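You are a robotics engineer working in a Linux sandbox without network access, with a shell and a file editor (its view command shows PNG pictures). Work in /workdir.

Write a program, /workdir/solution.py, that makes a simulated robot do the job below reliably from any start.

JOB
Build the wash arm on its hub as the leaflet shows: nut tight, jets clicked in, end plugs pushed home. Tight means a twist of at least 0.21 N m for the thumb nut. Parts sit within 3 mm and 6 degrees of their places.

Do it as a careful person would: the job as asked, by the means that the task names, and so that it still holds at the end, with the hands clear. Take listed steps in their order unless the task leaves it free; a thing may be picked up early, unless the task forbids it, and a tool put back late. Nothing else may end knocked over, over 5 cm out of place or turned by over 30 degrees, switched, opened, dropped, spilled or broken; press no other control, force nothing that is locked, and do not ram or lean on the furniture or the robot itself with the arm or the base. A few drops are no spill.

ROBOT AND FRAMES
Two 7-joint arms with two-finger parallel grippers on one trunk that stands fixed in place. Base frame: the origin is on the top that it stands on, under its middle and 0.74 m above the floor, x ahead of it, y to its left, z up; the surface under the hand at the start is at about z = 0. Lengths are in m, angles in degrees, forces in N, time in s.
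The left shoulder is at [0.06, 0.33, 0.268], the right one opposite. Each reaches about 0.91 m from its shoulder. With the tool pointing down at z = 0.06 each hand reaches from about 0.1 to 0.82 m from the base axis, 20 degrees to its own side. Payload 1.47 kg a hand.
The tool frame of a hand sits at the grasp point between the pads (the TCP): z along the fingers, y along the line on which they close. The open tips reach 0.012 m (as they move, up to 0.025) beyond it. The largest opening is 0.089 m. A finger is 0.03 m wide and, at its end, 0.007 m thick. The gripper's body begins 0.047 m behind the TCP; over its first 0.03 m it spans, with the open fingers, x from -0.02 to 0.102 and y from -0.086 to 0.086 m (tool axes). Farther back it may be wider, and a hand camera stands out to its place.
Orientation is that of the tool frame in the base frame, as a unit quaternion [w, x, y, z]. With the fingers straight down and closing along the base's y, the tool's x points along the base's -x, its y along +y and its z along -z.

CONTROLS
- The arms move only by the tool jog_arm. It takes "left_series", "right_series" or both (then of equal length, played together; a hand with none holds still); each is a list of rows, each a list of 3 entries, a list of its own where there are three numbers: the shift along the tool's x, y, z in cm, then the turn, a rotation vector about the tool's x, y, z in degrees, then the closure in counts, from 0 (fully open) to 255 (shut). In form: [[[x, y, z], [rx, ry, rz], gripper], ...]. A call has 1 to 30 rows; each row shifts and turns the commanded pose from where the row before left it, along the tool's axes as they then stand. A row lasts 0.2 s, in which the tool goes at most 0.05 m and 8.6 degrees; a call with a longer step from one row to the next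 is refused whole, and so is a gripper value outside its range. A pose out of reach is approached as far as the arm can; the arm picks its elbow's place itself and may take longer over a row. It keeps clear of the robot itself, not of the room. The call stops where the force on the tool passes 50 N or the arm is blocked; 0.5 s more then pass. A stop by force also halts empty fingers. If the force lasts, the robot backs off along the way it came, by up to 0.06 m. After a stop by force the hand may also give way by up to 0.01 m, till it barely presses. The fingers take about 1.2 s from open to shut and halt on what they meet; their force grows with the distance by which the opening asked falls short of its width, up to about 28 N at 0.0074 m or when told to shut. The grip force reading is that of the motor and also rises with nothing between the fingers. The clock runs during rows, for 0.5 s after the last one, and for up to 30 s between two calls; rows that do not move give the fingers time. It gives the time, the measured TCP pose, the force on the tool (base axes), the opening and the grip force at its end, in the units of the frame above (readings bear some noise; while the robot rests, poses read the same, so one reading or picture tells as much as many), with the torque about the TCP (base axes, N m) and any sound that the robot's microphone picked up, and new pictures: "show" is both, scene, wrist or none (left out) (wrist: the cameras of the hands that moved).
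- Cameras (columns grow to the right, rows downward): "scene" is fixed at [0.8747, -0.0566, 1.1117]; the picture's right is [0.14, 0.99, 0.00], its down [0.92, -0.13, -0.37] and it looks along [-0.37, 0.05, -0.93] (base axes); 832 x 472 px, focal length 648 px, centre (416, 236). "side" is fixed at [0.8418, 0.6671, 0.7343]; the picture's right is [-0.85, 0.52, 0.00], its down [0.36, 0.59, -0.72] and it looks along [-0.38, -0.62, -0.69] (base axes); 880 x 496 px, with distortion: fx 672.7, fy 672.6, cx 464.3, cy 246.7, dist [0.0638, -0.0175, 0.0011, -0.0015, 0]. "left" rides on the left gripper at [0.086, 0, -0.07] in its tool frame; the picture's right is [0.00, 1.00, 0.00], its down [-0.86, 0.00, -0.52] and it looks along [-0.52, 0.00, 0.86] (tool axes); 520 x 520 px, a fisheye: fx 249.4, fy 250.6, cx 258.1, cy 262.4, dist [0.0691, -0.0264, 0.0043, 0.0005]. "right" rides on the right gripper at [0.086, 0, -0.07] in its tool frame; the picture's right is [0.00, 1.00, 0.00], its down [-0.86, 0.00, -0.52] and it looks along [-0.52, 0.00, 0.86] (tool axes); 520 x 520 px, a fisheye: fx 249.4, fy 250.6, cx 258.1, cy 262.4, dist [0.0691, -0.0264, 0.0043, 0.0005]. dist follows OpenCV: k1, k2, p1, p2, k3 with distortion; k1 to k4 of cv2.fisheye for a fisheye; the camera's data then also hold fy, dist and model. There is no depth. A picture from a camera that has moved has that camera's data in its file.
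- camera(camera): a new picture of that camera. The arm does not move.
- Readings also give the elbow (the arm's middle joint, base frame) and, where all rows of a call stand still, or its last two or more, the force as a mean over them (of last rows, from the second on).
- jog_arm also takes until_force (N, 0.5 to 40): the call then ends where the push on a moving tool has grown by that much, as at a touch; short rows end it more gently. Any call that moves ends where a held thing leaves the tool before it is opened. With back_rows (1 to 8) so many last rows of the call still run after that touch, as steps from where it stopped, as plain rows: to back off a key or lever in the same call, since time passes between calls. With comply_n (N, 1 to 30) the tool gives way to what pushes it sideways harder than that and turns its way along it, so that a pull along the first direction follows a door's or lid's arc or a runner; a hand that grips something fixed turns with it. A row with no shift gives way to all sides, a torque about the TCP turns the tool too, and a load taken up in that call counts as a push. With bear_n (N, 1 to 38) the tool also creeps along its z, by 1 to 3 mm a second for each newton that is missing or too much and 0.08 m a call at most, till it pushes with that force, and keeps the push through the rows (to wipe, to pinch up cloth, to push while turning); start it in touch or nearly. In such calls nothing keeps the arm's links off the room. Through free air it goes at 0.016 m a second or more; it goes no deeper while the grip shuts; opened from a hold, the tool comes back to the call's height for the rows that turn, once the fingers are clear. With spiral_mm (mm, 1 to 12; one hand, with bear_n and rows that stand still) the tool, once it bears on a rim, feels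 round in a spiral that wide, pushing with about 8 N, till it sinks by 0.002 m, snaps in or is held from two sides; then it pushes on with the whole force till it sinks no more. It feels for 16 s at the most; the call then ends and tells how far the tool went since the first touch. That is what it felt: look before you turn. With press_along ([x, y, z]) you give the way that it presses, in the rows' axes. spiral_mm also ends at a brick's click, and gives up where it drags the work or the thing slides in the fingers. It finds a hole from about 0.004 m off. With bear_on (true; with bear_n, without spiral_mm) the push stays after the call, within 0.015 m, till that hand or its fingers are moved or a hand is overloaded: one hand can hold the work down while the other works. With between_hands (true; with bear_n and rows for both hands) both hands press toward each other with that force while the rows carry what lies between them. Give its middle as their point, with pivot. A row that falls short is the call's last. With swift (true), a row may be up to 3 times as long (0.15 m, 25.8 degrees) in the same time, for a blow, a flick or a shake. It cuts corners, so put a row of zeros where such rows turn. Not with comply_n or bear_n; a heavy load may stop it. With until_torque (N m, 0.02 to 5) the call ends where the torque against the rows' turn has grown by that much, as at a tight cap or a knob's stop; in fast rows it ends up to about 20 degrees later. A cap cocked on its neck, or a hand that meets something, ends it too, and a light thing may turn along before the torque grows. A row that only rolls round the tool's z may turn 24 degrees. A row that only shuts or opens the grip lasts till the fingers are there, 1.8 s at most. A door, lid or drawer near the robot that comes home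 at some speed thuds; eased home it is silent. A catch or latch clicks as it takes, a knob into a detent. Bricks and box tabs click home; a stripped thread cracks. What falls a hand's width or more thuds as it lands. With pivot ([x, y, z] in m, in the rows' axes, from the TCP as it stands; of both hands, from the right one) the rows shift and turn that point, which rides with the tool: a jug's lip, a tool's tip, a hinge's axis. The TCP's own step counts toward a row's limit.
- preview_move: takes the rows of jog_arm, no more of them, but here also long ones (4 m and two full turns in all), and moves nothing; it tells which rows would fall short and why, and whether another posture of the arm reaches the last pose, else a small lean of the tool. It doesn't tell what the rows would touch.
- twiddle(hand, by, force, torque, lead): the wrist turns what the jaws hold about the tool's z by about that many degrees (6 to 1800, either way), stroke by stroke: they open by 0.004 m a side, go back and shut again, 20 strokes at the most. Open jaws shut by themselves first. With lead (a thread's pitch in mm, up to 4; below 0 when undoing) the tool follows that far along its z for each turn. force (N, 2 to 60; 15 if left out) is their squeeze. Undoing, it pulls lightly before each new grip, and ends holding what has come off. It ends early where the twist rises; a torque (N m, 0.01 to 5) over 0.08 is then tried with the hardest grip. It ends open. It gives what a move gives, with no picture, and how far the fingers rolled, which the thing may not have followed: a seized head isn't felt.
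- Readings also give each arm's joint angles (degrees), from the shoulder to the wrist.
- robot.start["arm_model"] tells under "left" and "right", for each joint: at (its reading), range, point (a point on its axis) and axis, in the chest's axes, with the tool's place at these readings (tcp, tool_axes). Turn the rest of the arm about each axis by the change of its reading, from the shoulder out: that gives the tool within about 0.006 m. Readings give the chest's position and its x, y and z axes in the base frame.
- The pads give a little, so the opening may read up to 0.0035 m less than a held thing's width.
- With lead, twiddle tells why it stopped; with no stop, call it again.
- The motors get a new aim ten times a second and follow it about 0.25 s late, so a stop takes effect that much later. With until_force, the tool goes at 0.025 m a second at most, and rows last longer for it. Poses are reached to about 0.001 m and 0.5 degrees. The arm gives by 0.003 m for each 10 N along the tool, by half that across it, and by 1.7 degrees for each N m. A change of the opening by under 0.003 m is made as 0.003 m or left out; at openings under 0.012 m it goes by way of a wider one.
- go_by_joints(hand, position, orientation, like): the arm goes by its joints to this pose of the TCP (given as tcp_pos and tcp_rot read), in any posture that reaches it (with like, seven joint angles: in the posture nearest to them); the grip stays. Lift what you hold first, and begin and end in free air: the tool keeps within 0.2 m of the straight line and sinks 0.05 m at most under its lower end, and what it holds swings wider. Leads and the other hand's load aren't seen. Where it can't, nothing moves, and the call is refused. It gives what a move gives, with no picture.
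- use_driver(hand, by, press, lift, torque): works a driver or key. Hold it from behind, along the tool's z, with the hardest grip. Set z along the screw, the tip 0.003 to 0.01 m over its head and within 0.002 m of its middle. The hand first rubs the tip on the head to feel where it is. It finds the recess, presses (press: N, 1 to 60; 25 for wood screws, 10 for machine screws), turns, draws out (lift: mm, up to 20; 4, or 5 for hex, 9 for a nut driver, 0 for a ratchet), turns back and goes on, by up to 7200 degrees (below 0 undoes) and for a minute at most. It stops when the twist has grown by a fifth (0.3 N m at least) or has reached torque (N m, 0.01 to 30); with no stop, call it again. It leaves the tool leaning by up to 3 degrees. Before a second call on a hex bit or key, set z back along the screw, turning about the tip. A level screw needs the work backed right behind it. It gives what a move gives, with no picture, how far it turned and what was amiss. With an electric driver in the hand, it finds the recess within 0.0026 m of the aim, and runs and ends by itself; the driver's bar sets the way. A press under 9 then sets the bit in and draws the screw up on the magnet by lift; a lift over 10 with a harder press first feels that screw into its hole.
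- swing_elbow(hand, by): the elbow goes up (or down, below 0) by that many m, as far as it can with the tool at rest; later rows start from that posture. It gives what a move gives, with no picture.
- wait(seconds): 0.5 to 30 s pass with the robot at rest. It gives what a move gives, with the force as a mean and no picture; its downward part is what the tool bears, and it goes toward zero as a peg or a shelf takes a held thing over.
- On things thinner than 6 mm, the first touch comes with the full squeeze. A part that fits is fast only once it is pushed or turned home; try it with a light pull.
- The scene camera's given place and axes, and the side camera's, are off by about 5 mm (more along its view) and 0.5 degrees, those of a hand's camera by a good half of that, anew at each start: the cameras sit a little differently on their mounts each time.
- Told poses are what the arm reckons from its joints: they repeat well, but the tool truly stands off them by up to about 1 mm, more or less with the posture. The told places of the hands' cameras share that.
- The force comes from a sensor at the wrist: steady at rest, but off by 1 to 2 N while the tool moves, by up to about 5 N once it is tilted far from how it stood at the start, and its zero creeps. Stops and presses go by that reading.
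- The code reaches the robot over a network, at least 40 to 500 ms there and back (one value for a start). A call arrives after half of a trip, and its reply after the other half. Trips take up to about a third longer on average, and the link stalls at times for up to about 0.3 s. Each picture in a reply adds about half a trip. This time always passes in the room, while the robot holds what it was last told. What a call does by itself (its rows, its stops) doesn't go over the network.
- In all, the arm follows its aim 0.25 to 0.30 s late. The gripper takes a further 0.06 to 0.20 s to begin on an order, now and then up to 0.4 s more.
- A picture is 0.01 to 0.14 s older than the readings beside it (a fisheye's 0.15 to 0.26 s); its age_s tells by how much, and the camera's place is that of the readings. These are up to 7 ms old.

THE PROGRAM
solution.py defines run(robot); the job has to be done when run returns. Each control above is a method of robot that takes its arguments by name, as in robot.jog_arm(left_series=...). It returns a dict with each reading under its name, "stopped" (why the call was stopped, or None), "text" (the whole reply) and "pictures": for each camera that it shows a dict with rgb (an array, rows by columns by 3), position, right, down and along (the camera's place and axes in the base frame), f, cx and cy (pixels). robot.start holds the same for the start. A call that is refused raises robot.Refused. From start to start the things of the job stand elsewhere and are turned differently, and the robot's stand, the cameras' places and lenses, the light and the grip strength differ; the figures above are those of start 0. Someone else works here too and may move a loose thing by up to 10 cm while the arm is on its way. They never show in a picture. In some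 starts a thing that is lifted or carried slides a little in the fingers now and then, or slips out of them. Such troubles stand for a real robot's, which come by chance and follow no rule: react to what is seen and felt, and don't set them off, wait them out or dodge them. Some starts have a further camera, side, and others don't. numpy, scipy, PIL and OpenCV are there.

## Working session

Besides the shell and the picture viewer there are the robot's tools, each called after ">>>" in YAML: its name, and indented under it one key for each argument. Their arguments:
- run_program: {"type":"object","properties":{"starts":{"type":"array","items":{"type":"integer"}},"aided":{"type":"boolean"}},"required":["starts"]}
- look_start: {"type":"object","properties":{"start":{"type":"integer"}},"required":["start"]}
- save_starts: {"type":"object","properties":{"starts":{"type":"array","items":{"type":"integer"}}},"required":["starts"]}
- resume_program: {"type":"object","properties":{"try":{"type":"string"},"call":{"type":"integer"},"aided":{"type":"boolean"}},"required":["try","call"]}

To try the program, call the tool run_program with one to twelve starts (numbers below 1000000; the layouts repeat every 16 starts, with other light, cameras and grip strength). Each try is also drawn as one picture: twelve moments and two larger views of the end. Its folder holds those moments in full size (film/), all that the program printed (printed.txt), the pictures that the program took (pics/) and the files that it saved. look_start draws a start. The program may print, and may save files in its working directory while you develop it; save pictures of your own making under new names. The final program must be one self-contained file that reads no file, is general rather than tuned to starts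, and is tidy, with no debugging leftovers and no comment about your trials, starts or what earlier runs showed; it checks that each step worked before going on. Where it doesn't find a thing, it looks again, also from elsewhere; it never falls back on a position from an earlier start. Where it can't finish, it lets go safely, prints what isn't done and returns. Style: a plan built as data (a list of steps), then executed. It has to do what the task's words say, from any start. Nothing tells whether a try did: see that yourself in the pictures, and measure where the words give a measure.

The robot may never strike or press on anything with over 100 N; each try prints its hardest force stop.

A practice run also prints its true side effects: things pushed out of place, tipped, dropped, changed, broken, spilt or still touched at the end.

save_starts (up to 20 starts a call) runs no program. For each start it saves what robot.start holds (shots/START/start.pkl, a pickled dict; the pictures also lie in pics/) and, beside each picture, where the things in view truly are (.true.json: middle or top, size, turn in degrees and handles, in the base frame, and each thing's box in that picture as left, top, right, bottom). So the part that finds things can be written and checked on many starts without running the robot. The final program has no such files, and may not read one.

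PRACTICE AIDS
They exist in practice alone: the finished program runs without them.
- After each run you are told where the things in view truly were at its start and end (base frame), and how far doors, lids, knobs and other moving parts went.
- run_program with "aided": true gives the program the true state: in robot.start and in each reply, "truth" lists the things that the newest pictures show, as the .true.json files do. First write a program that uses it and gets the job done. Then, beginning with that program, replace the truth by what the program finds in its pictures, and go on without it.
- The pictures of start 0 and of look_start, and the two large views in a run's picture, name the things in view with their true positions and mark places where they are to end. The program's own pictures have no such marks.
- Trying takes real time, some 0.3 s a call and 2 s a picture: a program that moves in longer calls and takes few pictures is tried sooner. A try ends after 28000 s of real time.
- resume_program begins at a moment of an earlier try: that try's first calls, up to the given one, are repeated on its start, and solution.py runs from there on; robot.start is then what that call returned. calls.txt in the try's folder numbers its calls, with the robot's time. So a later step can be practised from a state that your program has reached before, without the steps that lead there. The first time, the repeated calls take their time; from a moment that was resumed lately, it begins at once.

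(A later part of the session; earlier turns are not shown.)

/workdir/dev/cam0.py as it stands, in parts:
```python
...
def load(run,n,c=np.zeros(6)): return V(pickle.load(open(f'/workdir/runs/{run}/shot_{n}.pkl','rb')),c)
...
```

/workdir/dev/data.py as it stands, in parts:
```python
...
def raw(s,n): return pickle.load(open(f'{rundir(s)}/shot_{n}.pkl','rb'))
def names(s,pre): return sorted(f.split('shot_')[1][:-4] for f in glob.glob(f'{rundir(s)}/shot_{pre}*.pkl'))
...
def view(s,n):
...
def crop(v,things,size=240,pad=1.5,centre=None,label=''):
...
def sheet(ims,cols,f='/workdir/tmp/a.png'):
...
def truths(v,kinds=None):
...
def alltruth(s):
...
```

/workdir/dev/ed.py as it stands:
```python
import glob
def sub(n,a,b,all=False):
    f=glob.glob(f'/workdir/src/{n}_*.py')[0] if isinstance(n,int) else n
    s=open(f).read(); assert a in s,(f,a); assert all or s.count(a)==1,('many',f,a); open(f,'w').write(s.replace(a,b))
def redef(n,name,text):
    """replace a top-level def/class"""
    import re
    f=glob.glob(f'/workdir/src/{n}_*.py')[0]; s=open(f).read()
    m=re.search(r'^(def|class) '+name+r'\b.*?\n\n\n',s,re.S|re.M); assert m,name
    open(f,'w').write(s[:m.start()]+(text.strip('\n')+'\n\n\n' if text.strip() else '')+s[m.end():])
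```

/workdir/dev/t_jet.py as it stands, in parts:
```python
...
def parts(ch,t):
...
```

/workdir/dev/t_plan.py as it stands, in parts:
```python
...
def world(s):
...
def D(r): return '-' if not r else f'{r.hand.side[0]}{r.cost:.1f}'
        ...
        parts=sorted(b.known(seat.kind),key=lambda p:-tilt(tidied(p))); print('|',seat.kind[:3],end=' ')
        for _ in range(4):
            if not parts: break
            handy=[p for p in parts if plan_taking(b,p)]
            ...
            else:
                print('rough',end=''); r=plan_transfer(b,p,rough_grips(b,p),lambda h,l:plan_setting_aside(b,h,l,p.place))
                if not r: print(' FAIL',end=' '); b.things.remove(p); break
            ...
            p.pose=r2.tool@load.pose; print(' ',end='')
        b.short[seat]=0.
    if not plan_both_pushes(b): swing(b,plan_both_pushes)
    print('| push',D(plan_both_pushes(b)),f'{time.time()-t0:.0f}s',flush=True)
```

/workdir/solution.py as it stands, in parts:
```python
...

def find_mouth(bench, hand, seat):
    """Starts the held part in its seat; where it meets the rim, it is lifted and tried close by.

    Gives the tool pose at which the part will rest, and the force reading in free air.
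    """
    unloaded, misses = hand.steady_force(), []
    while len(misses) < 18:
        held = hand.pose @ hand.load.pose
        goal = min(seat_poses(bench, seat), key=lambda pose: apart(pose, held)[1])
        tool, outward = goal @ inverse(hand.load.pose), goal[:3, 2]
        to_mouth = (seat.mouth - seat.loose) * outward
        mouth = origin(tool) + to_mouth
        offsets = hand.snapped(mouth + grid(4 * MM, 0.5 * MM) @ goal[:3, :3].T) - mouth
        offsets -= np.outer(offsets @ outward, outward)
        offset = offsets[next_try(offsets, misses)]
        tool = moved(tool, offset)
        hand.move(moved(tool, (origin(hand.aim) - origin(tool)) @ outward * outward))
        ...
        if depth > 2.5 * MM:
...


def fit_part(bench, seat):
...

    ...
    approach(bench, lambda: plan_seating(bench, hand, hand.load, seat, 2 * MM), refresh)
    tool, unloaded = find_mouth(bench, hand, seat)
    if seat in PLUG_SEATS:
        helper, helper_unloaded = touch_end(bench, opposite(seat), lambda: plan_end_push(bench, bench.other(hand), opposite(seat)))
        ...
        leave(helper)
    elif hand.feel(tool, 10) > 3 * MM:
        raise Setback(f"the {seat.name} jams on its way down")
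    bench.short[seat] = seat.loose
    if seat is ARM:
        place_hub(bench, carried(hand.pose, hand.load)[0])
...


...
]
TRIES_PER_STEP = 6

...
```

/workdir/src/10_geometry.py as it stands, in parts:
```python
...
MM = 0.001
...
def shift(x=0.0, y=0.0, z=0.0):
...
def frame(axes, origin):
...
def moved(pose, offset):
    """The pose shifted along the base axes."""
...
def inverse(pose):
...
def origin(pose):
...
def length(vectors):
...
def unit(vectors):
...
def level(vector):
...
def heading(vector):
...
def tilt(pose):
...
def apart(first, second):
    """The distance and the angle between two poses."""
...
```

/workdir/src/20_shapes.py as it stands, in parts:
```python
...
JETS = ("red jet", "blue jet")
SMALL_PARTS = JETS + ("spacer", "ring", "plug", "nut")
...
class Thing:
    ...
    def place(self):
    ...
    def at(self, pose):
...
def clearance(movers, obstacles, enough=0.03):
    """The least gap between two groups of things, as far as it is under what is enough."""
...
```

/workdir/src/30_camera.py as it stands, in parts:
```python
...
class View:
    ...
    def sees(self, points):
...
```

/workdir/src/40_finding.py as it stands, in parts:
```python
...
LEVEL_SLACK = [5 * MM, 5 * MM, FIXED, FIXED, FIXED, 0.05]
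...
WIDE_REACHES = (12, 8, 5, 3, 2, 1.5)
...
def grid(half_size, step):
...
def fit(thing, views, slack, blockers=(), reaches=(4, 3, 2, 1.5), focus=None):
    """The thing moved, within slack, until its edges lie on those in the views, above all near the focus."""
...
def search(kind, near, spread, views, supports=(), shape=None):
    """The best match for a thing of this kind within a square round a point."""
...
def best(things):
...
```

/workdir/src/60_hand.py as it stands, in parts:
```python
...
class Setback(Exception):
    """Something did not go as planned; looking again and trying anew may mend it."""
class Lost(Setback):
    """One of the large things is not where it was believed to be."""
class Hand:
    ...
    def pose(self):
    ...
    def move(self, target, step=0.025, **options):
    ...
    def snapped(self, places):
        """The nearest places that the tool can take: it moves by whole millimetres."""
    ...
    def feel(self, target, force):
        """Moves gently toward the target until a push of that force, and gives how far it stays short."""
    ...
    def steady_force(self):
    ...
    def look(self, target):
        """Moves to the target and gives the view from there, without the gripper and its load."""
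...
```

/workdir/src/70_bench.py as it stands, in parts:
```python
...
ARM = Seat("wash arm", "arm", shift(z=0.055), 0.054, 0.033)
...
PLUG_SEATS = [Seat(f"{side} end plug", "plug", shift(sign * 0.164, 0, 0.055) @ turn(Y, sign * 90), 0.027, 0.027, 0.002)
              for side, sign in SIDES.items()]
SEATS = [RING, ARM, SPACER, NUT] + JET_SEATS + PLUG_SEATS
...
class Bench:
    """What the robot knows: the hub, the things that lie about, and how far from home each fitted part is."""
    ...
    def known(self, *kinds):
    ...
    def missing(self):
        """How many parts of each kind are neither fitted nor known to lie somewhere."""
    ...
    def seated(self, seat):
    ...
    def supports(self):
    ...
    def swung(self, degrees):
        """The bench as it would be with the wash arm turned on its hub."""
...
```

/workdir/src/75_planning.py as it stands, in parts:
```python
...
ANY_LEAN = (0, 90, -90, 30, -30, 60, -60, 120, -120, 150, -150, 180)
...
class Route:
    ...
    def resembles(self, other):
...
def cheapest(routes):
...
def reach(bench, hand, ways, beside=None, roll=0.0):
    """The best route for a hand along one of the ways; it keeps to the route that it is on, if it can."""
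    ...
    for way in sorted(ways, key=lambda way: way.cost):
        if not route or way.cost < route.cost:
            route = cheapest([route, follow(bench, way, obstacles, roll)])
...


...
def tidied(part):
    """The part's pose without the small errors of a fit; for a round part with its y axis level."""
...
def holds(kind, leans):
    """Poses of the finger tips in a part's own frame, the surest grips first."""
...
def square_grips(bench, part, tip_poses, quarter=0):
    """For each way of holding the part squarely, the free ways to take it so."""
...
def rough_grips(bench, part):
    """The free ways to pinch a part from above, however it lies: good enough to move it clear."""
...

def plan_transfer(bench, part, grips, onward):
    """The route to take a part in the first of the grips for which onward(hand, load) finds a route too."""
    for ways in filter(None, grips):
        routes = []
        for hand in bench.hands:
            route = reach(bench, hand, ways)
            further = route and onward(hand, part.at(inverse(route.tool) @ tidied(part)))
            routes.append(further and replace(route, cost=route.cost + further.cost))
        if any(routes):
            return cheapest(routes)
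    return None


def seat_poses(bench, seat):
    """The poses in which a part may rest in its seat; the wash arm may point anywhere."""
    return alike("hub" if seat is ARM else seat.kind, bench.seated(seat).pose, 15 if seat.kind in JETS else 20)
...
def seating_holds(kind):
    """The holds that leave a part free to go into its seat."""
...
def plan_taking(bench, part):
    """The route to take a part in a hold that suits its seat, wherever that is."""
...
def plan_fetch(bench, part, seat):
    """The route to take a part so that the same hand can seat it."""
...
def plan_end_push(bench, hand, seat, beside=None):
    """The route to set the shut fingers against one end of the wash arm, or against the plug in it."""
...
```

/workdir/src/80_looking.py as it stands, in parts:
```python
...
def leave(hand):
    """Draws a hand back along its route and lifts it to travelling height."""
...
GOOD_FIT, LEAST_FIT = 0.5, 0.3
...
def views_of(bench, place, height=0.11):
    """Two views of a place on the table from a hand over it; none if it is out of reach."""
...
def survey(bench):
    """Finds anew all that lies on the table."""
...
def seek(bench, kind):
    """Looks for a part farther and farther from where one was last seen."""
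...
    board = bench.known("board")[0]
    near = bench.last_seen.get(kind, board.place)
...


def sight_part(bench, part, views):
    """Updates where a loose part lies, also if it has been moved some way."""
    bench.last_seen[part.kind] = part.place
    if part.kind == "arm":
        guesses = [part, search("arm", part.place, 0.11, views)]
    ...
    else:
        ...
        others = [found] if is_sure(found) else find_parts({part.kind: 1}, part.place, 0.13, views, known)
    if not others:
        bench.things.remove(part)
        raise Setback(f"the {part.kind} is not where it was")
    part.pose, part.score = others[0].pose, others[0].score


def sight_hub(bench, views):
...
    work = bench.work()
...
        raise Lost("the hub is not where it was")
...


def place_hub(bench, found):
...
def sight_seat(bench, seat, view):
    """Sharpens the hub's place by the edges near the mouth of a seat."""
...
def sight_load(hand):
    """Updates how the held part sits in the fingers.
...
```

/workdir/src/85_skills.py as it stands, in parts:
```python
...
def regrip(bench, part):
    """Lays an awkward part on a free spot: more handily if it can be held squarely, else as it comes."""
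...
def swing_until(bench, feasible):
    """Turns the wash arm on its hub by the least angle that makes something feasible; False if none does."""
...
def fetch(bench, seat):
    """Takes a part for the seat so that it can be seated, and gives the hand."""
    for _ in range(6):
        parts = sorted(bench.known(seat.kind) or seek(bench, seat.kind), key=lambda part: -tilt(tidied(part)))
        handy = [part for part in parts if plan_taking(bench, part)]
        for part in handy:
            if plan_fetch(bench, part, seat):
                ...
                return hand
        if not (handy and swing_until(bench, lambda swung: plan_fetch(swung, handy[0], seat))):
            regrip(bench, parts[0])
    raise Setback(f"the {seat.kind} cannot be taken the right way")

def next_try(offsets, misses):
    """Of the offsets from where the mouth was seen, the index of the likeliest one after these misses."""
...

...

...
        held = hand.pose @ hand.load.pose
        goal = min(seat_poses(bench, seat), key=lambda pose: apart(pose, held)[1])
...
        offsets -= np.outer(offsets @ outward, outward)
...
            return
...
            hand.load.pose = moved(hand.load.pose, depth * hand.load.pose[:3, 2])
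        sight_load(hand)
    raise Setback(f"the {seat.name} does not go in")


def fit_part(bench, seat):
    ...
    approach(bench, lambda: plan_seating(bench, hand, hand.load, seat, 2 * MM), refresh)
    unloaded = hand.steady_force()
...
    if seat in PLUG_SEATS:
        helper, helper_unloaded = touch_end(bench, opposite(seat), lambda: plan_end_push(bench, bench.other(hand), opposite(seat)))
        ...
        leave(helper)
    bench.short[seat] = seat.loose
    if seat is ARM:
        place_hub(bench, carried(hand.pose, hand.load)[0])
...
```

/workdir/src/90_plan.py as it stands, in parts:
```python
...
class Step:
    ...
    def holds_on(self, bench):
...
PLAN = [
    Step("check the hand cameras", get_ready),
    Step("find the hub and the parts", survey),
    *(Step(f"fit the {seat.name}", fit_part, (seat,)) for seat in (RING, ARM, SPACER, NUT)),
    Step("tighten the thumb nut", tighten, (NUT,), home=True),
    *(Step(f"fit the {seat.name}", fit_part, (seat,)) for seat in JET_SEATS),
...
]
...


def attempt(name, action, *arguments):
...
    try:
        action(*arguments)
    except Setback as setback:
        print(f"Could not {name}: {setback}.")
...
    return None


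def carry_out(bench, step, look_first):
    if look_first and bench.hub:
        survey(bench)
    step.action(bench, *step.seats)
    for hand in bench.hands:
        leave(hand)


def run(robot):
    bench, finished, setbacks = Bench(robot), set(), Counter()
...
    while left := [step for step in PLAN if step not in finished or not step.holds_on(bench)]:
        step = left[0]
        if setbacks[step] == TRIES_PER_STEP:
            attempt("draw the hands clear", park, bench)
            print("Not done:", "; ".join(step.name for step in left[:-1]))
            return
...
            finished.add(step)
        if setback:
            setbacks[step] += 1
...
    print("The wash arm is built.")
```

View /workdir/tmp/a.png

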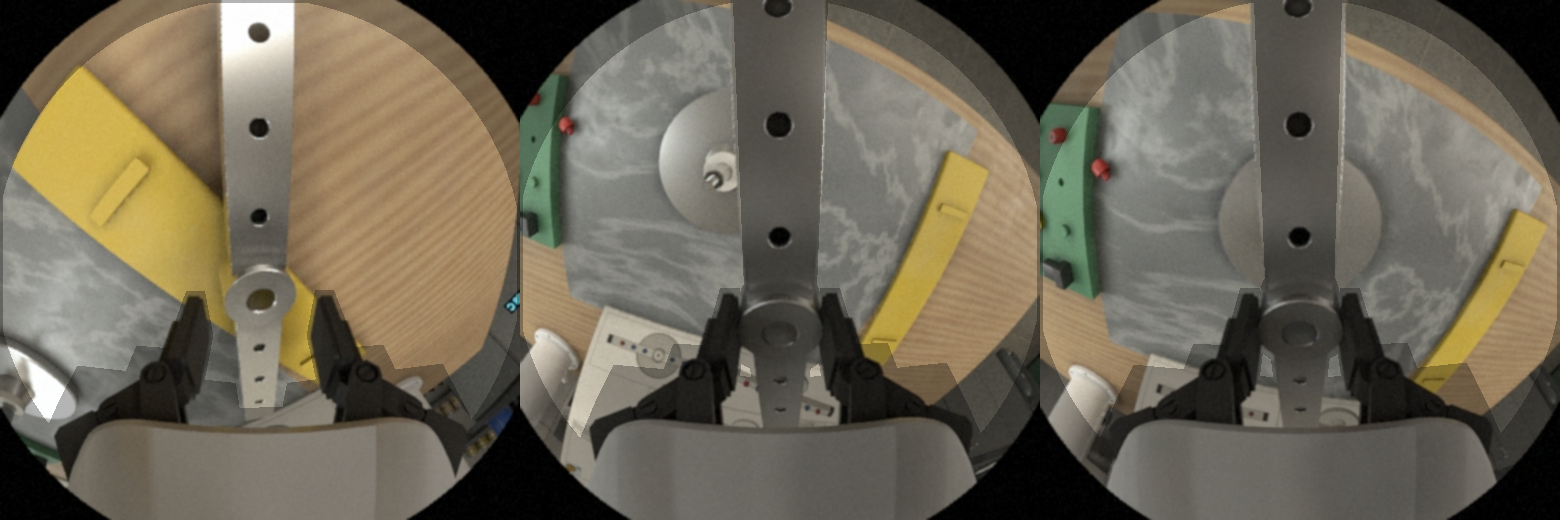

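```bash
cd /workdir; export OMP_NUM_THREADS=1 OPENBLAS_NUM_THREADS=1; cat > tmp/e.py <<'E'
exec(open('dev/ed.py').read())
redef(80,'sight_hub','''
def sight_hub(bench, views):
    """Updates the hub's place and the turn of the wash arm on it; a first view also shows if they were moved far."""
    work = bench.work()
    places, poses = [work.place], [work.pose]
    if len(views) == 1:
        places += [search("hub", work.place + (x, y, 0), 0.06, views).place for x, y in product((-0.055, 0.055), repeat=2)]
        poses += [search("arm", bench.seated(ARM).place, 0.11, views).pose] if ARM in bench.short else []
    fits = [fit(work.at(frame(pose, place)), views, LEVEL_SLACK, reaches=WIDE_REACHES) for pose, place in product(poses, places)]
    fits[0].score += 0.03
    if best(fits).score < LEAST_FIT:
        raise Lost("the hub is not where it was")
    place_hub(bench, best(fits))
''')
redef(85,'find_mouth','''
def insert(bench, hand, seat):
    """Slips the held part into its seat as far as it goes lightly; where it meets the rim, it is lifted and tried close by."""
    def probe(reach, force):
        hand.feel(moved(entry, -reach * outward), force)
        return (origin(entry) - origin(hand.pose)) @ outward

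    sink, misses, seen = seat.mouth - seat.loose, [], np.zeros(3)
    for _ in range(18):
        held = hand.pose @ hand.load.pose
        goal = min(seat_poses(bench, seat), key=lambda pose: apart(pose, held)[1])
        entry, outward = goal @ shift(z=sink) @ inverse(hand.load.pose), goal[:3, 2]
        misses, seen = misses * int(length(origin(entry) - seen) < 1.5 * MM), origin(entry)
        offsets = hand.snapped(seen + grid(4 * MM, 0.5 * MM) @ goal[:3, :3].T) - seen
        offsets -= np.outer(offsets @ outward, outward)
        misses.append(offsets[next_try(offsets, misses)])
        entry = moved(entry, misses[-1])
        hand.move(moved(entry, max(3 * MM, (origin(hand.aim) - seen) @ outward) * outward))
        depth = probe(5 * MM, 6)
        if depth > 2.5 * MM and seat not in PLUG_SEATS:
            depth = probe(sink + 6 * MM, 10)
        if depth > sink + 4.5 * MM:
            raise Lost(f"the {seat.name} meets nothing at its place")
        if depth > sink - 2.5 * MM:
            return
        sight_seat(bench, seat, hand.look(moved(entry, (4 * MM - min(depth, 0)) * outward)))
        if depth < -1.5 * MM or 2.5 * MM < depth < 8 * MM:
            hand.load.pose = moved(hand.load.pose, depth * hand.load.pose[:3, 2])
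        sight_load(hand)
    raise Setback(f"the {seat.name} does not go in")
''')
sub(85,'''    tool, unloaded = find_mouth(bench, hand, seat)
''','''    unloaded = hand.steady_force()
    insert(bench, hand, seat)
''')
sub(85,'''    elif hand.feel(tool, 10) > 3 * MM:
        raise Setback(f"the {seat.name} jams on its way down")
    bench.short[seat] = seat.loose
''','''    bench.short[seat] = seat.loose
''')
sub(85,"sink, misses, seen = seat.mouth - seat.loose, [], np.zeros(3)","sink = 5 * MM if seat in PLUG_SEATS else seat.mouth - seat.loose\n    misses, seen = [], np.zeros(3)")
s=open('src/90_plan.py').read(); s=s[:s.index('def attempt')]+'''def attempt(name, action, *arguments):
    """Carries an action out, and gives the setback that it met, if any."""
    try:
        action(*arguments)
    except Setback as setback:
        print(f"Could not {name}: {setback}.")
        return setback
    return None


def carry_out(bench, step, look_first):
    if look_first and bench.hub:
        survey(bench)
    step.action(bench, *step.seats)
    for hand in bench.hands:
        leave(hand)


def run(robot):
    bench, finished, setbacks = Bench(robot), set(), Counter()
    lost = False
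    while left := [step for step in PLAN if step not in finished or not step.holds_on(bench)]:
        step = left[0]
        if setbacks[step] == TRIES_PER_STEP:
            attempt("draw the hands clear", park, bench)
            print("Not done:", "; ".join(step.name for step in left[:-1]))
            return
        setback = attempt(step.name, carry_out, bench, step, lost)
        if not setback or step.seats and step.holds_on(bench):
            finished.add(step)
        if setback:
            setbacks[step] += 1
            all(attempt("let go", let_go, bench) for _ in range(3))
        lost = isinstance(setback, Lost) or setback and setbacks[step] % 3 == 0
    print("The wash arm is built.")
'''
open('src/90_plan.py','w').write(s.replace('TRIES_PER_STEP = 6','TRIES_PER_STEP = 8'))
sub(80,'''    if not others:
        raise Setback(f"the {part.kind} is not where it was")
''','''    if not others:
        bench.things.remove(part)
        raise Setback(f"the {part.kind} is not where it was")
''')
sub(80,'''    """Updates where a loose part lies, also if it has been moved some way."""
''','''    """Updates where a loose part lies, also if it has been moved some way."""
    bench.last_seen[part.kind] = part.place
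''')
sub(80,'''others[0].score
    bench.last_seen[part.kind] = part.place
''','''others[0].score
''')
sub(80,'''    """Looks for a part farther and farther from where one was last seen."""
''','''    """Looks for a part farther and farther from where one was last seen."""
    if kind == "arm":
        raise Lost("the wash arm has to be found again")
''')
E
python3 tmp/e.py; rm tmp/world*.pkl; cat > tmp/q.py <<'E'
exec(open('/workdir/dev/t_plan.py').read().split("if __name__")[0])
for s in eval(sys.argv[1]):
    t0=time.time(); b=world(s); print(s,dict(b.missing()),[f'{p.kind[:2]}{tilt(p.pose):.0f}' for p in b.known(*SMALL_PARTS)],f'{time.time()-t0:.0f}s',flush=True)
E
python3 tmp/q.py 'range(0,16,2)' > tmp/o1 & python3 tmp/q.py 'range(1,16,2)' > tmp/o2; wait; sort -n tmp/o1 tmp/o2 | tr -d "',"
```

```text
0 {} [re0 re0 bl0 bl90 bl90 bl90 sp55 ri0 pl90 pl90 nu0] 10s
1 {} [re0 re90 bl0 bl0 bl90 bl90 sp0 ri0 pl90 pl90 nu0] 10s
2 {} [re90 re90 bl0 bl90 bl90 bl173 sp48 ri0 pl90 pl90 nu0] 11s
3 {} [re90 re177 bl0 bl0 bl0 bl90 sp57 ri0 pl90 pl90 nu40] 16s
4 {} [re0 re90 bl0 bl0 bl0 bl90 sp0 ri0 pl90 pl90 nu0] 10s
5 {} [re90 re90 bl0 bl0 bl90 bl90 sp0 ri0 pl83 pl90 nu0] 18s
6 {plug: 1} [re0 re0 bl0 bl0 bl0 bl0 sp0 ri0 pl87 nu38] 24s
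7 {} [re0 re90 bl0 bl90 bl90 bl90 sp59 ri0 pl90 pl90 nu180] 10s
8 {nut: 1} [re90 re90 bl90 bl90 bl90 bl90 sp0 ri0 pl90 pl90] 18s
9 {blue jet: 1} [re0 re0 bl0 bl0 bl90 sp0 ri0 pl90 pl90 nu90] 18s
10 {blue jet: 1} [re0 re0 bl0 bl90 bl90 sp57 ri0 pl90 pl90 nu0] 10s
11 {plug: 1} [re0 re90 bl0 bl0 bl90 bl90 sp0 ri0 pl82 nu0] 16s
12 {} [re90 re90 bl0 bl0 bl90 bl90 sp48 ri40 pl90 pl90 nu0] 12s
13 {} [re0 re0 bl0 bl0 bl90 bl90 sp0 ri0 pl90 pl90 nu0] 8s
14 {} [re0 re90 bl0 bl0 bl0 bl90 sp0 ri0 pl90 pl90 nu90] 16s
15 {nut: 1} [re0 re90 bl0 bl0 bl90 bl177 sp0 ri33 pl90 pl90] 26s
```

```bash
cd /workdir; export OMP_NUM_THREADS=1 OPENBLAS_NUM_THREADS=1; cat > tmp/q.py <<'E'
exec(open('/workdir/dev/t_plan.py').read().split("if __name__")[0])
ims=[]
for s in (2,6,8,9,10,11,15):
    b=world(s); V=[view(s,'sv0'),view(s,'sv1')]
    for t in truths(alltruth(s),SMALL_PARTS):
        p=min(b.known(t.kind),key=lambda p:length(p.place-t.place),default=None)
        if not p or length(p.place-t.place)>.005 or (t.kind in JETS and abs(tilt(p.pose)-t.tilt)>20):
            f=search(t.kind,level(t.place)+.016*Z,.012,V,b.supports()); print(s,t.kind,t.tilt,(f.place-t.place)/MM,round(tilt(f.pose)),round(f.score,2))
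            ims+=[crop(v,[f],190,2,t.place,f'{s} {t.kind}') for v in V]
sheet(ims,8)
E
python3 tmp/q.py
```

```text
2 blue jet 90 [ 5.04 -1.89  2.97] 173 1.32
6 plug 0 [ 0.15  0.04 -0.48] 94 0.89
8 nut 38 [-0.26 -0.47  0.58] 41 0.68
9 blue jet 90 [ 2.91 -6.34 11.38] 90 0.88
10 blue jet 90 [ 4.39 -4.05  2.96] 175 1.24
11 plug 29 [-0.25 -1.16 -0.56] 116 0.81
15 blue jet 90 [ 3.62 -0.91  3.  ] 177 1.75
15 nut 40 [ 2.36 -2.46  4.7 ] 118 0.74
```

View /workdir/tmp/a.png

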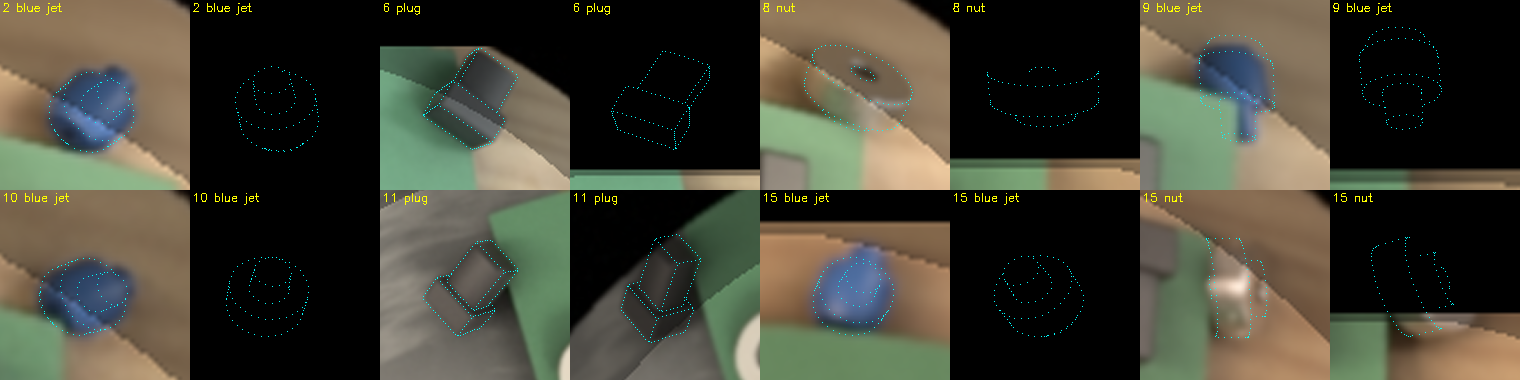

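```bash
cd /workdir; export OMP_NUM_THREADS=1 OPENBLAS_NUM_THREADS=1; cat > tmp/q.py <<'E'
exec(open('/workdir/dev/t_plan.py').read().split("if __name__")[0])
for s in eval(sys.argv[1]):
    b=world(s); N=names(s,'r')+['sv0','sv1']; D={n:raw(s,n) for n in N}; parts=[]
    TT=max((truths(d['truth'],SMALL_PARTS) for d in D.values()),key=len)
    for d in D.values(): TT+=[t for t in truths(d['truth'],SMALL_PARTS) if sum(u.kind==t.kind for u in TT)<sum(x.kind==t.kind for x in SEATS) and all(length(u.place-t.place)>.01 for u in TT)]
    for t in TT:
        ns=sorted((n for n in N if unit(t.place-D[n]['position'])@D[n]['along']>.8),key=lambda n:length(t.place-D[n]['position']))
        V=[v for v in (view(s,n) for n in ns[:5]) if v.sees(t.place+grid(.01,.01)).all()][:2]
        parts.append(search(t.kind,level(t.place)+.016*Z,.012,V,b.supports()))
    T=[t for t in b.things if t.kind not in SMALL_PARTS]+[b.hub]+parts
    pickle.dump([(t.kind,t.pose,t.score) for t in T],open(f'/workdir/tmp/world{s}.pkl','wb'))
    print(s,len(parts),[f'{p.kind[:2]}{tilt(p.pose):.0f}:{p.score:.1f}' for p in parts],flush=True)
E
python3 tmp/q.py 'range(0,16,2)' > tmp/o1 & python3 tmp/q.py 'range(1,16,2)' > tmp/o2; wait; sort -n tmp/o1 tmp/o2 | tr -d "',"
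cat > tmp/q2.py <<'E'
exec(open('/workdir/dev/t_plan.py').read().split("if __name__")[0])
for s in eval(sys.argv[1]):
    b=world(s); out=[]
    for p in b.known(*SMALL_PARTS):
        t0=time.time(); n=[len(w) for w in square_grips(b,p,seating_holds(p.kind))]; t1=time.time()
        if not sum(n) or not plan_taking(b,p):
            t2=time.time(); a=[len(w) for w in square_grips(b,p,holds(p.kind,ANY_LEAN))]; t3=time.time(); r=[len(w) for w in rough_grips(b,p)]
            bd=b.known('board')[0]; loc=inverse(bd.pose)@p.pose
            print(s,p.kind,f't{tilt(p.pose):.0f} h{heading(loc[:3,2]):.0f}',(origin(loc)/MM).round(),'seat',sum(n),'any',sum(a),'rough',r,f'{t1-t0:.1f} {t2-t1:.1f} {t3-t2:.1f} {time.time()-t3:.1f}',flush=True)
E
python3 tmp/q2.py 'range(0,16,2)' > tmp/o1 & python3 tmp/q2.py 'range(1,16,2)' > tmp/o2; wait; sort -n tmp/o1 tmp/o2
```

```text
0 11 [ri0:1.4 pl90:1.2 pl90:0.9 sp61:1.6 bl0:1.8 bl90:1.8 re0:1.8 bl90:1.7 bl90:1.8 re0:1.8 nu0:1.3]
1 11 [ri0:1.3 pl90:1.1 pl90:1.1 sp0:2.1 bl0:2.2 bl90:1.7 re90:1.7 bl90:1.9 bl0:2.0 re0:1.9 nu0:1.3]
2 11 [ri0:1.5 pl90:1.2 pl90:1.3 sp49:2.0 bl90:2.0 bl90:1.9 re90:2.0 bl90:2.0 bl0:2.3 re90:2.0 nu0:1.2]
3 11 [ri0:1.4 pl90:1.3 pl90:1.2 sp58:1.9 bl0:2.1 bl0:2.3 re176:2.0 bl90:2.0 bl0:2.3 re90:1.9 nu41:1.2]
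4 11 [ri0:1.4 pl90:1.1 pl90:1.2 sp0:2.2 bl0:2.1 bl0:2.2 re0:1.8 bl0:2.1 bl90:1.8 re90:1.8 nu0:1.3]
5 11 [ri0:1.5 pl90:1.1 pl85:1.1 sp0:2.3 bl0:2.3 bl90:1.9 re90:2.0 bl0:2.2 bl90:1.0 re90:2.0 nu0:1.4]
6 11 [ri0:1.4 pl90:0.9 pl90:0.9 sp0:2.4 bl0:2.1 bl0:2.2 re0:1.8 bl0:2.1 bl0:2.0 re0:1.9 nu39:1.1]
7 11 [ri0:1.4 pl90:0.8 pl90:1.3 sp54:1.8 bl88:1.8 bl0:2.3 re90:1.7 bl90:1.9 bl90:1.8 re0:1.9 nu177:1.1]
8 11 [ri0:1.4 pl90:1.2 pl90:1.3 sp0:2.1 bl90:1.9 bl90:1.9 re90:2.1 bl90:1.6 bl90:1.9 re90:2.0 nu36:1.2]
9 11 [ri0:1.4 pl90:1.2 pl90:1.3 sp0:2.2 bl0:2.2 bl90:2.0 re0:1.9 bl0:2.3 bl90:2.1 re0:1.9 nu90:1.0]
10 11 [ri0:1.4 pl95:1.1 pl90:1.3 sp59:1.9 bl90:1.8 bl90:2.0 re0:1.9 bl0:2.2 bl90:2.0 re0:1.9 nu0:1.3]
11 11 [ri0:1.4 pl118:0.9 pl90:1.3 sp0:2.3 bl90:1.9 bl0:2.2 re90:1.9 bl0:2.2 bl90:2.0 re0:1.8 nu0:1.4]
12 11 [ri40:1.3 pl90:1.2 pl90:1.3 sp50:1.8 bl90:2.1 bl0:2.3 re90:2.0 bl90:1.8 bl0:2.2 re90:1.9 nu0:1.4]
13 11 [ri0:1.5 pl90:1.3 pl90:1.3 sp0:2.2 bl90:1.7 bl90:1.9 re0:1.9 bl0:2.2 bl0:2.3 re0:1.9 nu0:1.3]
14 11 [ri0:1.5 pl90:1.2 pl90:1.3 sp0:2.2 bl0:2.2 bl0:2.3 re90:1.9 bl90:2.0 bl0:2.3 re0:2.0 nu90:0.9]
15 11 [ri31:1.4 pl90:0.8 pl90:1.1 sp4:2.2 bl90:2.0 bl90:2.0 re0:1.8 bl0:2.2 bl0:2.2 re90:1.8 nu37:1.2]
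0 blue jet t90 h-80 [131.  68.   8.] seat 0 any 0 rough [2, 3, 3, 5, 5, 5, 5] 0.0 0.0 0.3 0.2
1 blue jet t90 h-128 [131.  66.   8.] seat 0 any 0 rough [2, 3, 3, 5, 5, 6, 6] 0.0 0.0 0.4 0.2
1 blue jet t90 h119 [133. -28.   8.] seat 0 any 0 rough [2, 4, 4, 6, 6, 8, 8] 0.0 0.0 0.4 0.3
1 red jet t90 h61 [ 74. -98.   8.] seat 0 any 0 rough [0, 1, 1, 3, 3, 4, 4] 0.0 0.0 0.4 0.2
2 blue jet t90 h-37 [-131.   70.    8.] seat 0 any 3 rough [0, 3, 3, 4, 4, 6, 6] 0.0 0.0 0.4 0.2
2 blue jet t90 h47 [129.  -3.   8.] seat 0 any 0 rough [0, 1, 1, 3, 3, 5, 5] 0.0 0.0 0.3 0.2
2 red jet t90 h-163 [132. -95.   8.] seat 0 any 18 rough [10, 9, 9, 9, 9, 11, 11] 0.0 0.0 0.3 0.3
2 red jet t90 h-84 [125. -50.   8.] seat 0 any 0 rough [0, 1, 1, 1, 1, 3, 3] 0.0 0.0 0.3 0.1
3 blue jet t90 h67 [129.  70.   8.] seat 0 any 0 rough [0, 2, 2, 3, 3, 5, 5] 0.0 0.0 0.3 0.2
3 red jet t176 h14 [127. -75.  11.] seat 0 any 17 rough [0, 1, 1, 3, 3, 5, 5] 0.0 0.0 1.1 0.2
3 spacer t58 h-89 [ 40. -92.  15.] seat 2 any 5 rough [0, 0, 0, 1, 1, 1, 1] 0.1 0.2 0.7 0.1
4 blue jet t90 h-178 [46. 94.  8.] seat 0 any 0 rough [0, 0, 0, 1, 1, 3, 3] 0.0 0.0 0.3 0.1
4 red jet t90 h51 [  56. -103.    8.] seat 0 any 9 rough [2, 4, 4, 6, 6, 7, 7] 0.0 0.0 0.4 0.2
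5 blue jet t90 h145 [134.  50.   8.] seat 0 any 9 rough [2, 4, 4, 6, 6, 8, 8] 0.0 0.0 0.4 0.2
5 blue jet t90 h59 [  60. -103.    8.] seat 0 any 9 rough [2, 4, 4, 6, 6, 7, 7] 0.0 0.0 0.4 0.2
5 plug t90 h7 [-72. -84.  29.] seat 0 any 42 rough [24, 24, 24, 23, 23, 22, 22] 0.0 0.0 0.3 0.8
5 red jet t90 h70 [127. -36.   8.] seat 0 any 0 rough [0, 1, 1, 3, 3, 3, 3] 0.0 0.0 0.3 0.1
7 blue jet t88 h142 [  31. -101.    8.] seat 0 any 0 rough [0, 3, 3, 4, 4, 6, 6] 0.0 0.0 0.4 0.2
7 blue jet t90 h163 [-112.   97.    8.] seat 0 any 0 rough [0, 1, 3, 2, 5, 3, 6] 0.0 0.0 0.5 0.2
7 nut t177 h44 [  1. 128.   9.] seat 0 any 239 rough [24, 24, 24, 24, 24, 24, 24] 0.1 0.0 2.6 0.8
7 red jet t90 h-4 [ 83. -94.   8.] seat 0 any 0 rough [0, 0, 0, 1, 1, 3, 3] 0.0 0.0 0.3 0.1
7 spacer t54 h-0 [123.  29.  15.] seat 8 any 20 rough [0, 0, 0, 1, 1, 1, 1] 0.1 0.1 0.6 0.1
8 blue jet t90 h-105 [126.  42.   8.] seat 0 any 0 rough [0, 1, 1, 1, 1, 3, 3] 0.0 0.0 0.3 0.1
8 blue jet t90 h-175 [66. 95.  8.] seat 0 any 0 rough [0, 0, 0, 1, 1, 3, 3] 0.0 0.0 0.4 0.1
8 blue jet t90 h173 [  68. -103.    8.] seat 0 any 0 rough [2, 3, 3, 5, 5, 8, 8] 0.0 0.0 0.4 0.3
8 nut t36 h-173 [-128.   84.   13.] seat 77 any 109 rough [4, 4, 5, 4, 6, 4, 7] 0.9 1.3 2.2 0.3
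9 blue jet t90 h-0 [-35.  97.   8.] seat 0 any 0 rough [0, 1, 1, 3, 3, 3, 3] 0.0 0.0 0.4 0.2
9 blue jet t90 h-167 [-120.   90.    8.] seat 0 any 0 rough [2, 3, 3, 5, 5, 7, 7] 0.0 0.0 0.3 0.2
10 blue jet t90 h-56 [-127.   98.    8.] seat 0 any 13 rough [4, 5, 7, 6, 9, 6, 9] 0.1 0.0 0.5 0.3
10 blue jet t90 h1 [-21. -95.   8.] seat 0 any 0 rough [0, 0, 0, 1, 1, 3, 3] 0.0 0.0 0.4 0.1
10 blue jet t90 h159 [129.   6.   8.] seat 0 any 3 rough [0, 1, 1, 3, 3, 5, 5] 0.0 0.0 0.4 0.2
11 plug t118 h-68 [ -81. -101.   19.] seat 0 any 45 rough [2, 1, 1, 3, 3, 4, 4] 0.0 0.0 0.3 0.2
12 blue jet t90 h-78 [  8. 103.   8.] seat 0 any 16 rough [2, 3, 3, 5, 5, 6, 6] 0.0 0.0 0.6 0.3
12 red jet t90 h-84 [128. -51.   8.] seat 0 any 0 rough [0, 1, 1, 3, 3, 4, 4] 0.0 0.0 0.3 0.2
12 red jet t90 h165 [ 51. -98.   8.] seat 0 any 0 rough [0, 1, 1, 3, 3, 4, 4] 0.0 0.0 0.4 0.2
13 blue jet t90 h-149 [ 76. -96.   8.] seat 0 any 0 rough [0, 1, 1, 1, 1, 3, 3] 0.0 0.0 0.4 0.1
13 blue jet t90 h158 [-62. -98.   8.] seat 0 any 0 rough [0, 1, 1, 3, 3, 5, 5] 0.0 0.0 0.4 0.2
14 blue jet t90 h-125 [ 23. 102.   8.] seat 0 any 9 rough [2, 3, 3, 5, 5, 6, 6] 0.0 0.0 0.4 0.2
14 red jet t90 h157 [  27. -103.    8.] seat 0 any 0 rough [2, 3, 3, 6, 6, 8, 8] 0.0 0.0 0.4 0.2
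15 blue jet t90 h-1 [-37. 102.   8.] seat 0 any 0 rough [2, 3, 3, 5, 5, 6, 6] 0.1 0.0 0.7 0.4
15 blue jet t90 h-19 [-130.   -5.    8.] seat 0 any 9 rough [0, 3, 3, 4, 4, 5, 5] 0.0 0.0 0.6 0.3
15 red jet t90 h27 [  80. -101.    8.] seat 0 any 0 rough [2, 3, 3, 5, 5, 6, 6] 0.0 0.0 0.3 0.2
```

```bash
cd /workdir; export OMP_NUM_THREADS=1 OPENBLAS_NUM_THREADS=1; cat > tmp/e.py <<'E'
exec(open('dev/ed.py').read())
redef(75,'plan_transfer','''
def plan_transfer(bench, part, grips, onward):
    """The route to take a part in the first of the grips for which onward(hand, load) finds a route too."""
    for ways in filter(None, grips):
        routes = []
        for hand in sorted(bench.hands, key=lambda hand: not hand.route):
            further = onward(hand, part.at(inverse(ways[0].tool) @ tidied(part)))
            route = further and reach(bench, hand, ways)
            if route and route.resembles(hand.route):
                return route
            routes.append(route and replace(route, cost=route.cost + further.cost))
        if any(routes):
            return cheapest(routes)
    return None
''')
redef(75,'plan_taking','''
def lies_handily(bench, part):
    """Whether a hand can take a part in a hold that suits its seat, wherever that is."""
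    return any(reach(bench, hand, ways) for ways in square_grips(bench, part, seating_holds(part.kind)) for hand in bench.hands)
''')
sub(75,"if not route or way.cost < route.cost:","if not route or way.cost + 0.4 < route.cost:")
sub(85,"if plan_taking(bench, part)]","if lies_handily(bench, part)]")
sub(85,'''        if not (handy and swing_until(bench, lambda swung: plan_fetch(swung, handy[0], seat))):
            regrip(bench, parts[0])
''','''        if parts[0] not in seen_closely:
            seen_closely.append(parts[0])
            sight_part(bench, parts[0], views_of(bench, parts[0].place, 0.07))
        elif not (handy and swing_until(bench, lambda swung: plan_fetch(swung, handy[0], seat))):
            regrip(bench, parts[0])
''')
sub(85,'''    for _ in range(6):
        parts = sorted(bench.known(seat.kind) or seek(bench, seat.kind), key=lambda part: -tilt(tidied(part)))
        handy = [part for part in parts if lies_handily(bench, part)]
''','''    seen_closely = []
    for _ in range(7):
        parts = sorted(bench.known(seat.kind) or seek(bench, seat.kind), key=lambda part: -tilt(tidied(part)))
        handy = [part for part in parts if lies_handily(bench, part)]
''')
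sub('dev/t_plan.py','plan_taking','lies_handily')
sub('dev/t_plan.py',"        b.short[seat]=0.\n","        b.short[seat]=0.\n        if time.time()-t1>25: print(f'<{time.time()-t1:.0f}s>',end=' ')\n")
sub('dev/t_plan.py',"        for _ in range(4):\n","        t1=time.time()\n        for _ in range(5):\n")
E
python3 tmp/e.py; timeout 560 python3 dev/t_plan.py '[0,3,4]' > tmp/o1 2>&1 & timeout 560 python3 dev/t_plan.py '[13,7,9]' > tmp/o2 2>&1; wait; cat tmp/o1; echo; cat tmp/o2
```

```text
0  | rin t0 l0.9/1 l0.2/1 | arm t0 r0.9/1 r0.3/1 yaw40 | spa REGRIP(t61)rough w30 x-6 REGRIP(t61)rough w20 x0 REGRIP(t61)rough w20 x0 REGRIP(t61)rough w20 x0 REGRIP(t61)rough w20 x0 <49s> | nut t0 l0.9/1 l0.4/1 | blu t90 l3.4/1 l2.6/2 | blu t90 r4.3/1 r2.9/2 | blu t0 l0.8/1 l0.3/1 | blu REGRIP(t90)rough w23 x0 t90 r3.3/1 r2.9/2 | red t0 l0.8/1 l0.3/1 | red t0 l0.7/1 l0.4/1 | plu SW30 t90 l1.2/1 l0.9/1 | plu t90 r2.7/1 r1.4/1 | push l1.3 92s
3  | rin t0 r1.1/2 r0.2/1 | arm t0 r1.0/1 r0.4/1 yaw60 | spa REGRIP(t58)rough w29 x-10 t58 r4.1/2 r0.5/2 | nut t41 r1.4/1 r0.6/2 | blu t0 r0.6/1 r0.4/1 | blu t0 r0.7/1 r0.3/1 | blu t0 r0.7/1 r0.4/1 | blu REGRIP(t90)rough w24 x-6 t90 r5.8/1 r5.2/2 | red REGRIP(t180)rough w16 x-6 REGRIP(t180)rough w16 x0 REGRIP(t180)rough w16 x0 REGRIP(t180)rough w16 x0 REGRIP(t180)rough w16 x0 <38s> | red REGRIP(t180)rough w16 x0 REGRIP(t180)rough w16 x0 REGRIP(t180)rough w16 x0 REGRIP(t180)rough w16 x0 REGRIP(t180)rough w16 x0 <37s> | plu REGRIP(t90) REGRIP(t90) REGRIP(t90) REGRIP(t90) REGRIP(t90) <119s> | plu SW50! t90 r1.9/2 r0.4/1 <26s> | push l1.5 250s
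4  | rin t0 l0.9/1 l0.2/1 | arm t0 r0.8/1 r0.4/1 yaw-60 | spa t0 l0.9/1 l0.2/1 | nut t0 l0.5/1 l0.4/1 | blu t0 l0.7/1 l0.4/1 | blu t0 l0.7/1 l0.4/1 | blu t0 l0.7/1 l0.3/1 | blu REGRIP(t90)rough w22 x-10 t90 l2.8/1 l2.6/2 | red t0 l0.9/2 l0.5/1 | red REGRIP(t90) t90 l2.8/1 l2.8/2 | plu t90 r3.3/2 r0.4/1 | plu t90 l1.9/1 l0.8/1 | push r1.1 29s

13  | rin t0 r0.9/1 r0.3/1 | arm t0 r0.5/1 r0.3/1 yaw0 | spa t0 r0.5/1 r0.4/1 | nut t0 r0.7/1 r0.4/1 | blu t0 r0.7/1 r0.3/1 | blu t0 r0.6/1 r0.4/1 | blu REGRIP(t90)rough w24 x-6 t90 r1.6/1 r1.4/2 | blu REGRIP(t90)rough w24 x-6 t90 r4.3/2 r2.7/2 | red t0 r0.8/2 r0.2/1 | red t0 r0.7/1 r0.5/1 | plu REGRIP(t90) REGRIP(t90) REGRIP(t90) REGRIP(t90) REGRIP(t90) <125s> | plu REGRIP(t90) REGRIP(t90) REGRIP(t90) REGRIP(t90) REGRIP(t90) <123s> | push - 285s
7  | rin t0 l0.9/1 l0.2/1 | arm t0 r1.1/1 r0.4/1 yaw-60 | spa REGRIP(t54)rough w29 x-10 t54 r1.4/1 r0.4/1 | nut REGRIP(t180) t90 l4.2/2 l1.8/2 | blu t90 l2.1/1 l1.8/2 | blu t0 l0.8/2 l0.2/1 | blu REGRIP(t90)rough w23 x-6 t90 l2.8/1 l1.7/2 | blu REGRIP(t90)rough w24 x-6 t90 l5.3/2 l3.0/2 | red t0 l0.9/1 l0.2/1 | red REGRIP(t90)rough w23 x-10 t90 l3.1/1 l3.0/1 | plu t90 r3.3/2 r0.4/1 | plu t90 l2.4/1 l1.1/1 | push r1.4 50s
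9  | rin t0 l0.9/1 l0.2/1 | arm t0 r1.0/2 r0.2/1 yaw0 | spa t0 r0.5/1 r0.2/1 | nut t90 l1.6/2 l0.7/1 | blu t0 l0.9/1 l0.1/1 | blu t0 l0.3/1 l0.2/1 | blu REGRIP(t90)rough w22 x-6 t90 l2.5/1 l1.5/1 | blu REGRIP(t90)rough w24 x-0 t90 r3.0/1 r2.0/2 | red t0 l1.2/1 l0.6/1 | red t0 l0.6/1 l0.1/1 | plu SW-20 t90 r1.9/1 r0.4/1 | plu t90 l1.5/1 l0.6/1 | push r0.8 43s
```

```bash
cd /workdir; export OMP_NUM_THREADS=1 OPENBLAS_NUM_THREADS=1; cat > tmp/q2.py <<'E'
exec(open('/workdir/dev/t_plan.py').read().split("if __name__")[0])
for s in eval(sys.argv[1]):
    b=world(s); print(s,[(t.kind,t.place.round(2)[:2].tolist(),round(heading(t.pose[:3,0]))) for t in b.known('leaflet','tray','rest')+[b.hub]])
    b.things=[t for t in b.things if t.kind not in SMALL_PARTS+('arm',)]; b.short={x:0 for x in SEATS}
    o=[]
    for d in range(0,180,10):
        w=b.swung(d); c=clearance([w.seated(x) for x in [ARM]+PLUG_SEATS],w.known('leaflet'))
        o.append(f'{d}:{D(plan_end_push(w,b.hands[0],PLUG_SEATS[0]))}{D(plan_end_push(w,b.hands[1],PLUG_SEATS[1]))}'+('!' if c<.005 else ''))
    print(' '.join(o),flush=True)
E
python3 tmp/q2.py '[3,10,11]' > tmp/o1 & python3 tmp/q2.py '[13,15,0]' > tmp/o2; wait; cat tmp/o1 tmp/o2
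```

```text
3 [('rest', [0.46, -0.82], 91), ('tray', [0.24, 0.05], 0), ('leaflet', [0.12, -0.67], -13), ('hub', [0.44, -0.5], 0)]
0:-- 10:-- 20:-r0.9 30:-r0.8 40:-r0.6 50:-r0.5 60:-r0.5 70:-r0.4 80:-r0.4 90:-r0.4 100:-r0.4 110:l1.5r0.4 120:l1.5r0.4 130:-r0.4 140:-r0.4 150:-r0.4 160:-r0.4 170:-r0.4
10 [('rest', [0.43, -0.81], 94), ('leaflet', [0.13, -0.67], 5), ('tray', [0.24, 0.05], 0), ('hub', [0.48, -0.5], 0)]
0:-r1.3 10:-r1.0 20:-r0.8 30:-r0.7 40:-r0.6 50:-r0.5 60:-r0.4 70:-r0.4 80:-r0.4 90:-r0.4 100:-r0.4 110:-r0.4 120:-r0.5 130:-r0.5 140:-r0.6 150:-r0.6 160:-r0.6 170:-r0.6
11 [('rest', [0.44, -0.82], 80), ('leaflet', [0.12, -0.61], 4), ('tray', [0.24, 0.05], 0), ('hub', [0.43, -0.57], 0)]
0:-r2.1 10:-r0.9 20:-r0.7 30:-r0.6 40:-r0.5 50:-r0.5 60:-r0.4 70:-r0.4 80:-r0.4 90:-r0.4 100:-r0.4 110:-r0.4 120:-r0.5 130:-r0.5 140:-r0.5 150:-r0.5 160:-r0.5 170:-r0.5
13 [('tray', [0.24, 0.05], 0), ('rest', [0.43, -0.82], 93), ('leaflet', [0.13, -0.63], 9), ('hub', [0.42, -0.58], 0)]
0:-r2.1 10:-- 20:-r1.7 30:-r0.7 40:-r0.5 50:-r0.5 60:-r0.4 70:-r0.4 80:-r0.4 90:-r0.4 100:-r0.4 110:-r0.4 120:-r0.5 130:-r0.5 140:-r0.5 150:-r0.5 160:-r0.5 170:-r0.5
15 [('leaflet', [0.17, -0.64], -3), ('rest', [0.46, -0.83], 92), ('tray', [0.24, 0.05], 0), ('hub', [0.4, -0.49], 0)]
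0:--! 10:--! 20:--! 30:--! 40:-- 50:-r0.6 60:-r0.5 70:-r0.4 80:-r0.4 90:l1.1r0.4 100:l0.8r0.4 110:l0.7r0.4 120:l0.7r0.4 130:l0.9r0.4 140:l1.6r0.4 150:-r0.4 160:-r0.4! 170:-r0.4!
0 [('leaflet', [0.2, -0.03], 6), ('rest', [0.47, -0.35], 100), ('hub', [0.42, -0.09], 0)]
0:--! 10:l1.0-! 20:l0.6-! 30:l0.5-! 40:l0.4-! 50:l0.5- 60:l0.5r1.3 70:l0.5r1.0 80:l0.5r0.8 90:l0.5r0.7 100:l0.5r0.5 110:l0.6r0.5 120:l0.7r0.4 130:l0.8r0.4 140:-r0.4 150:-r0.4 160:-r0.4! 170:-r0.4!
```

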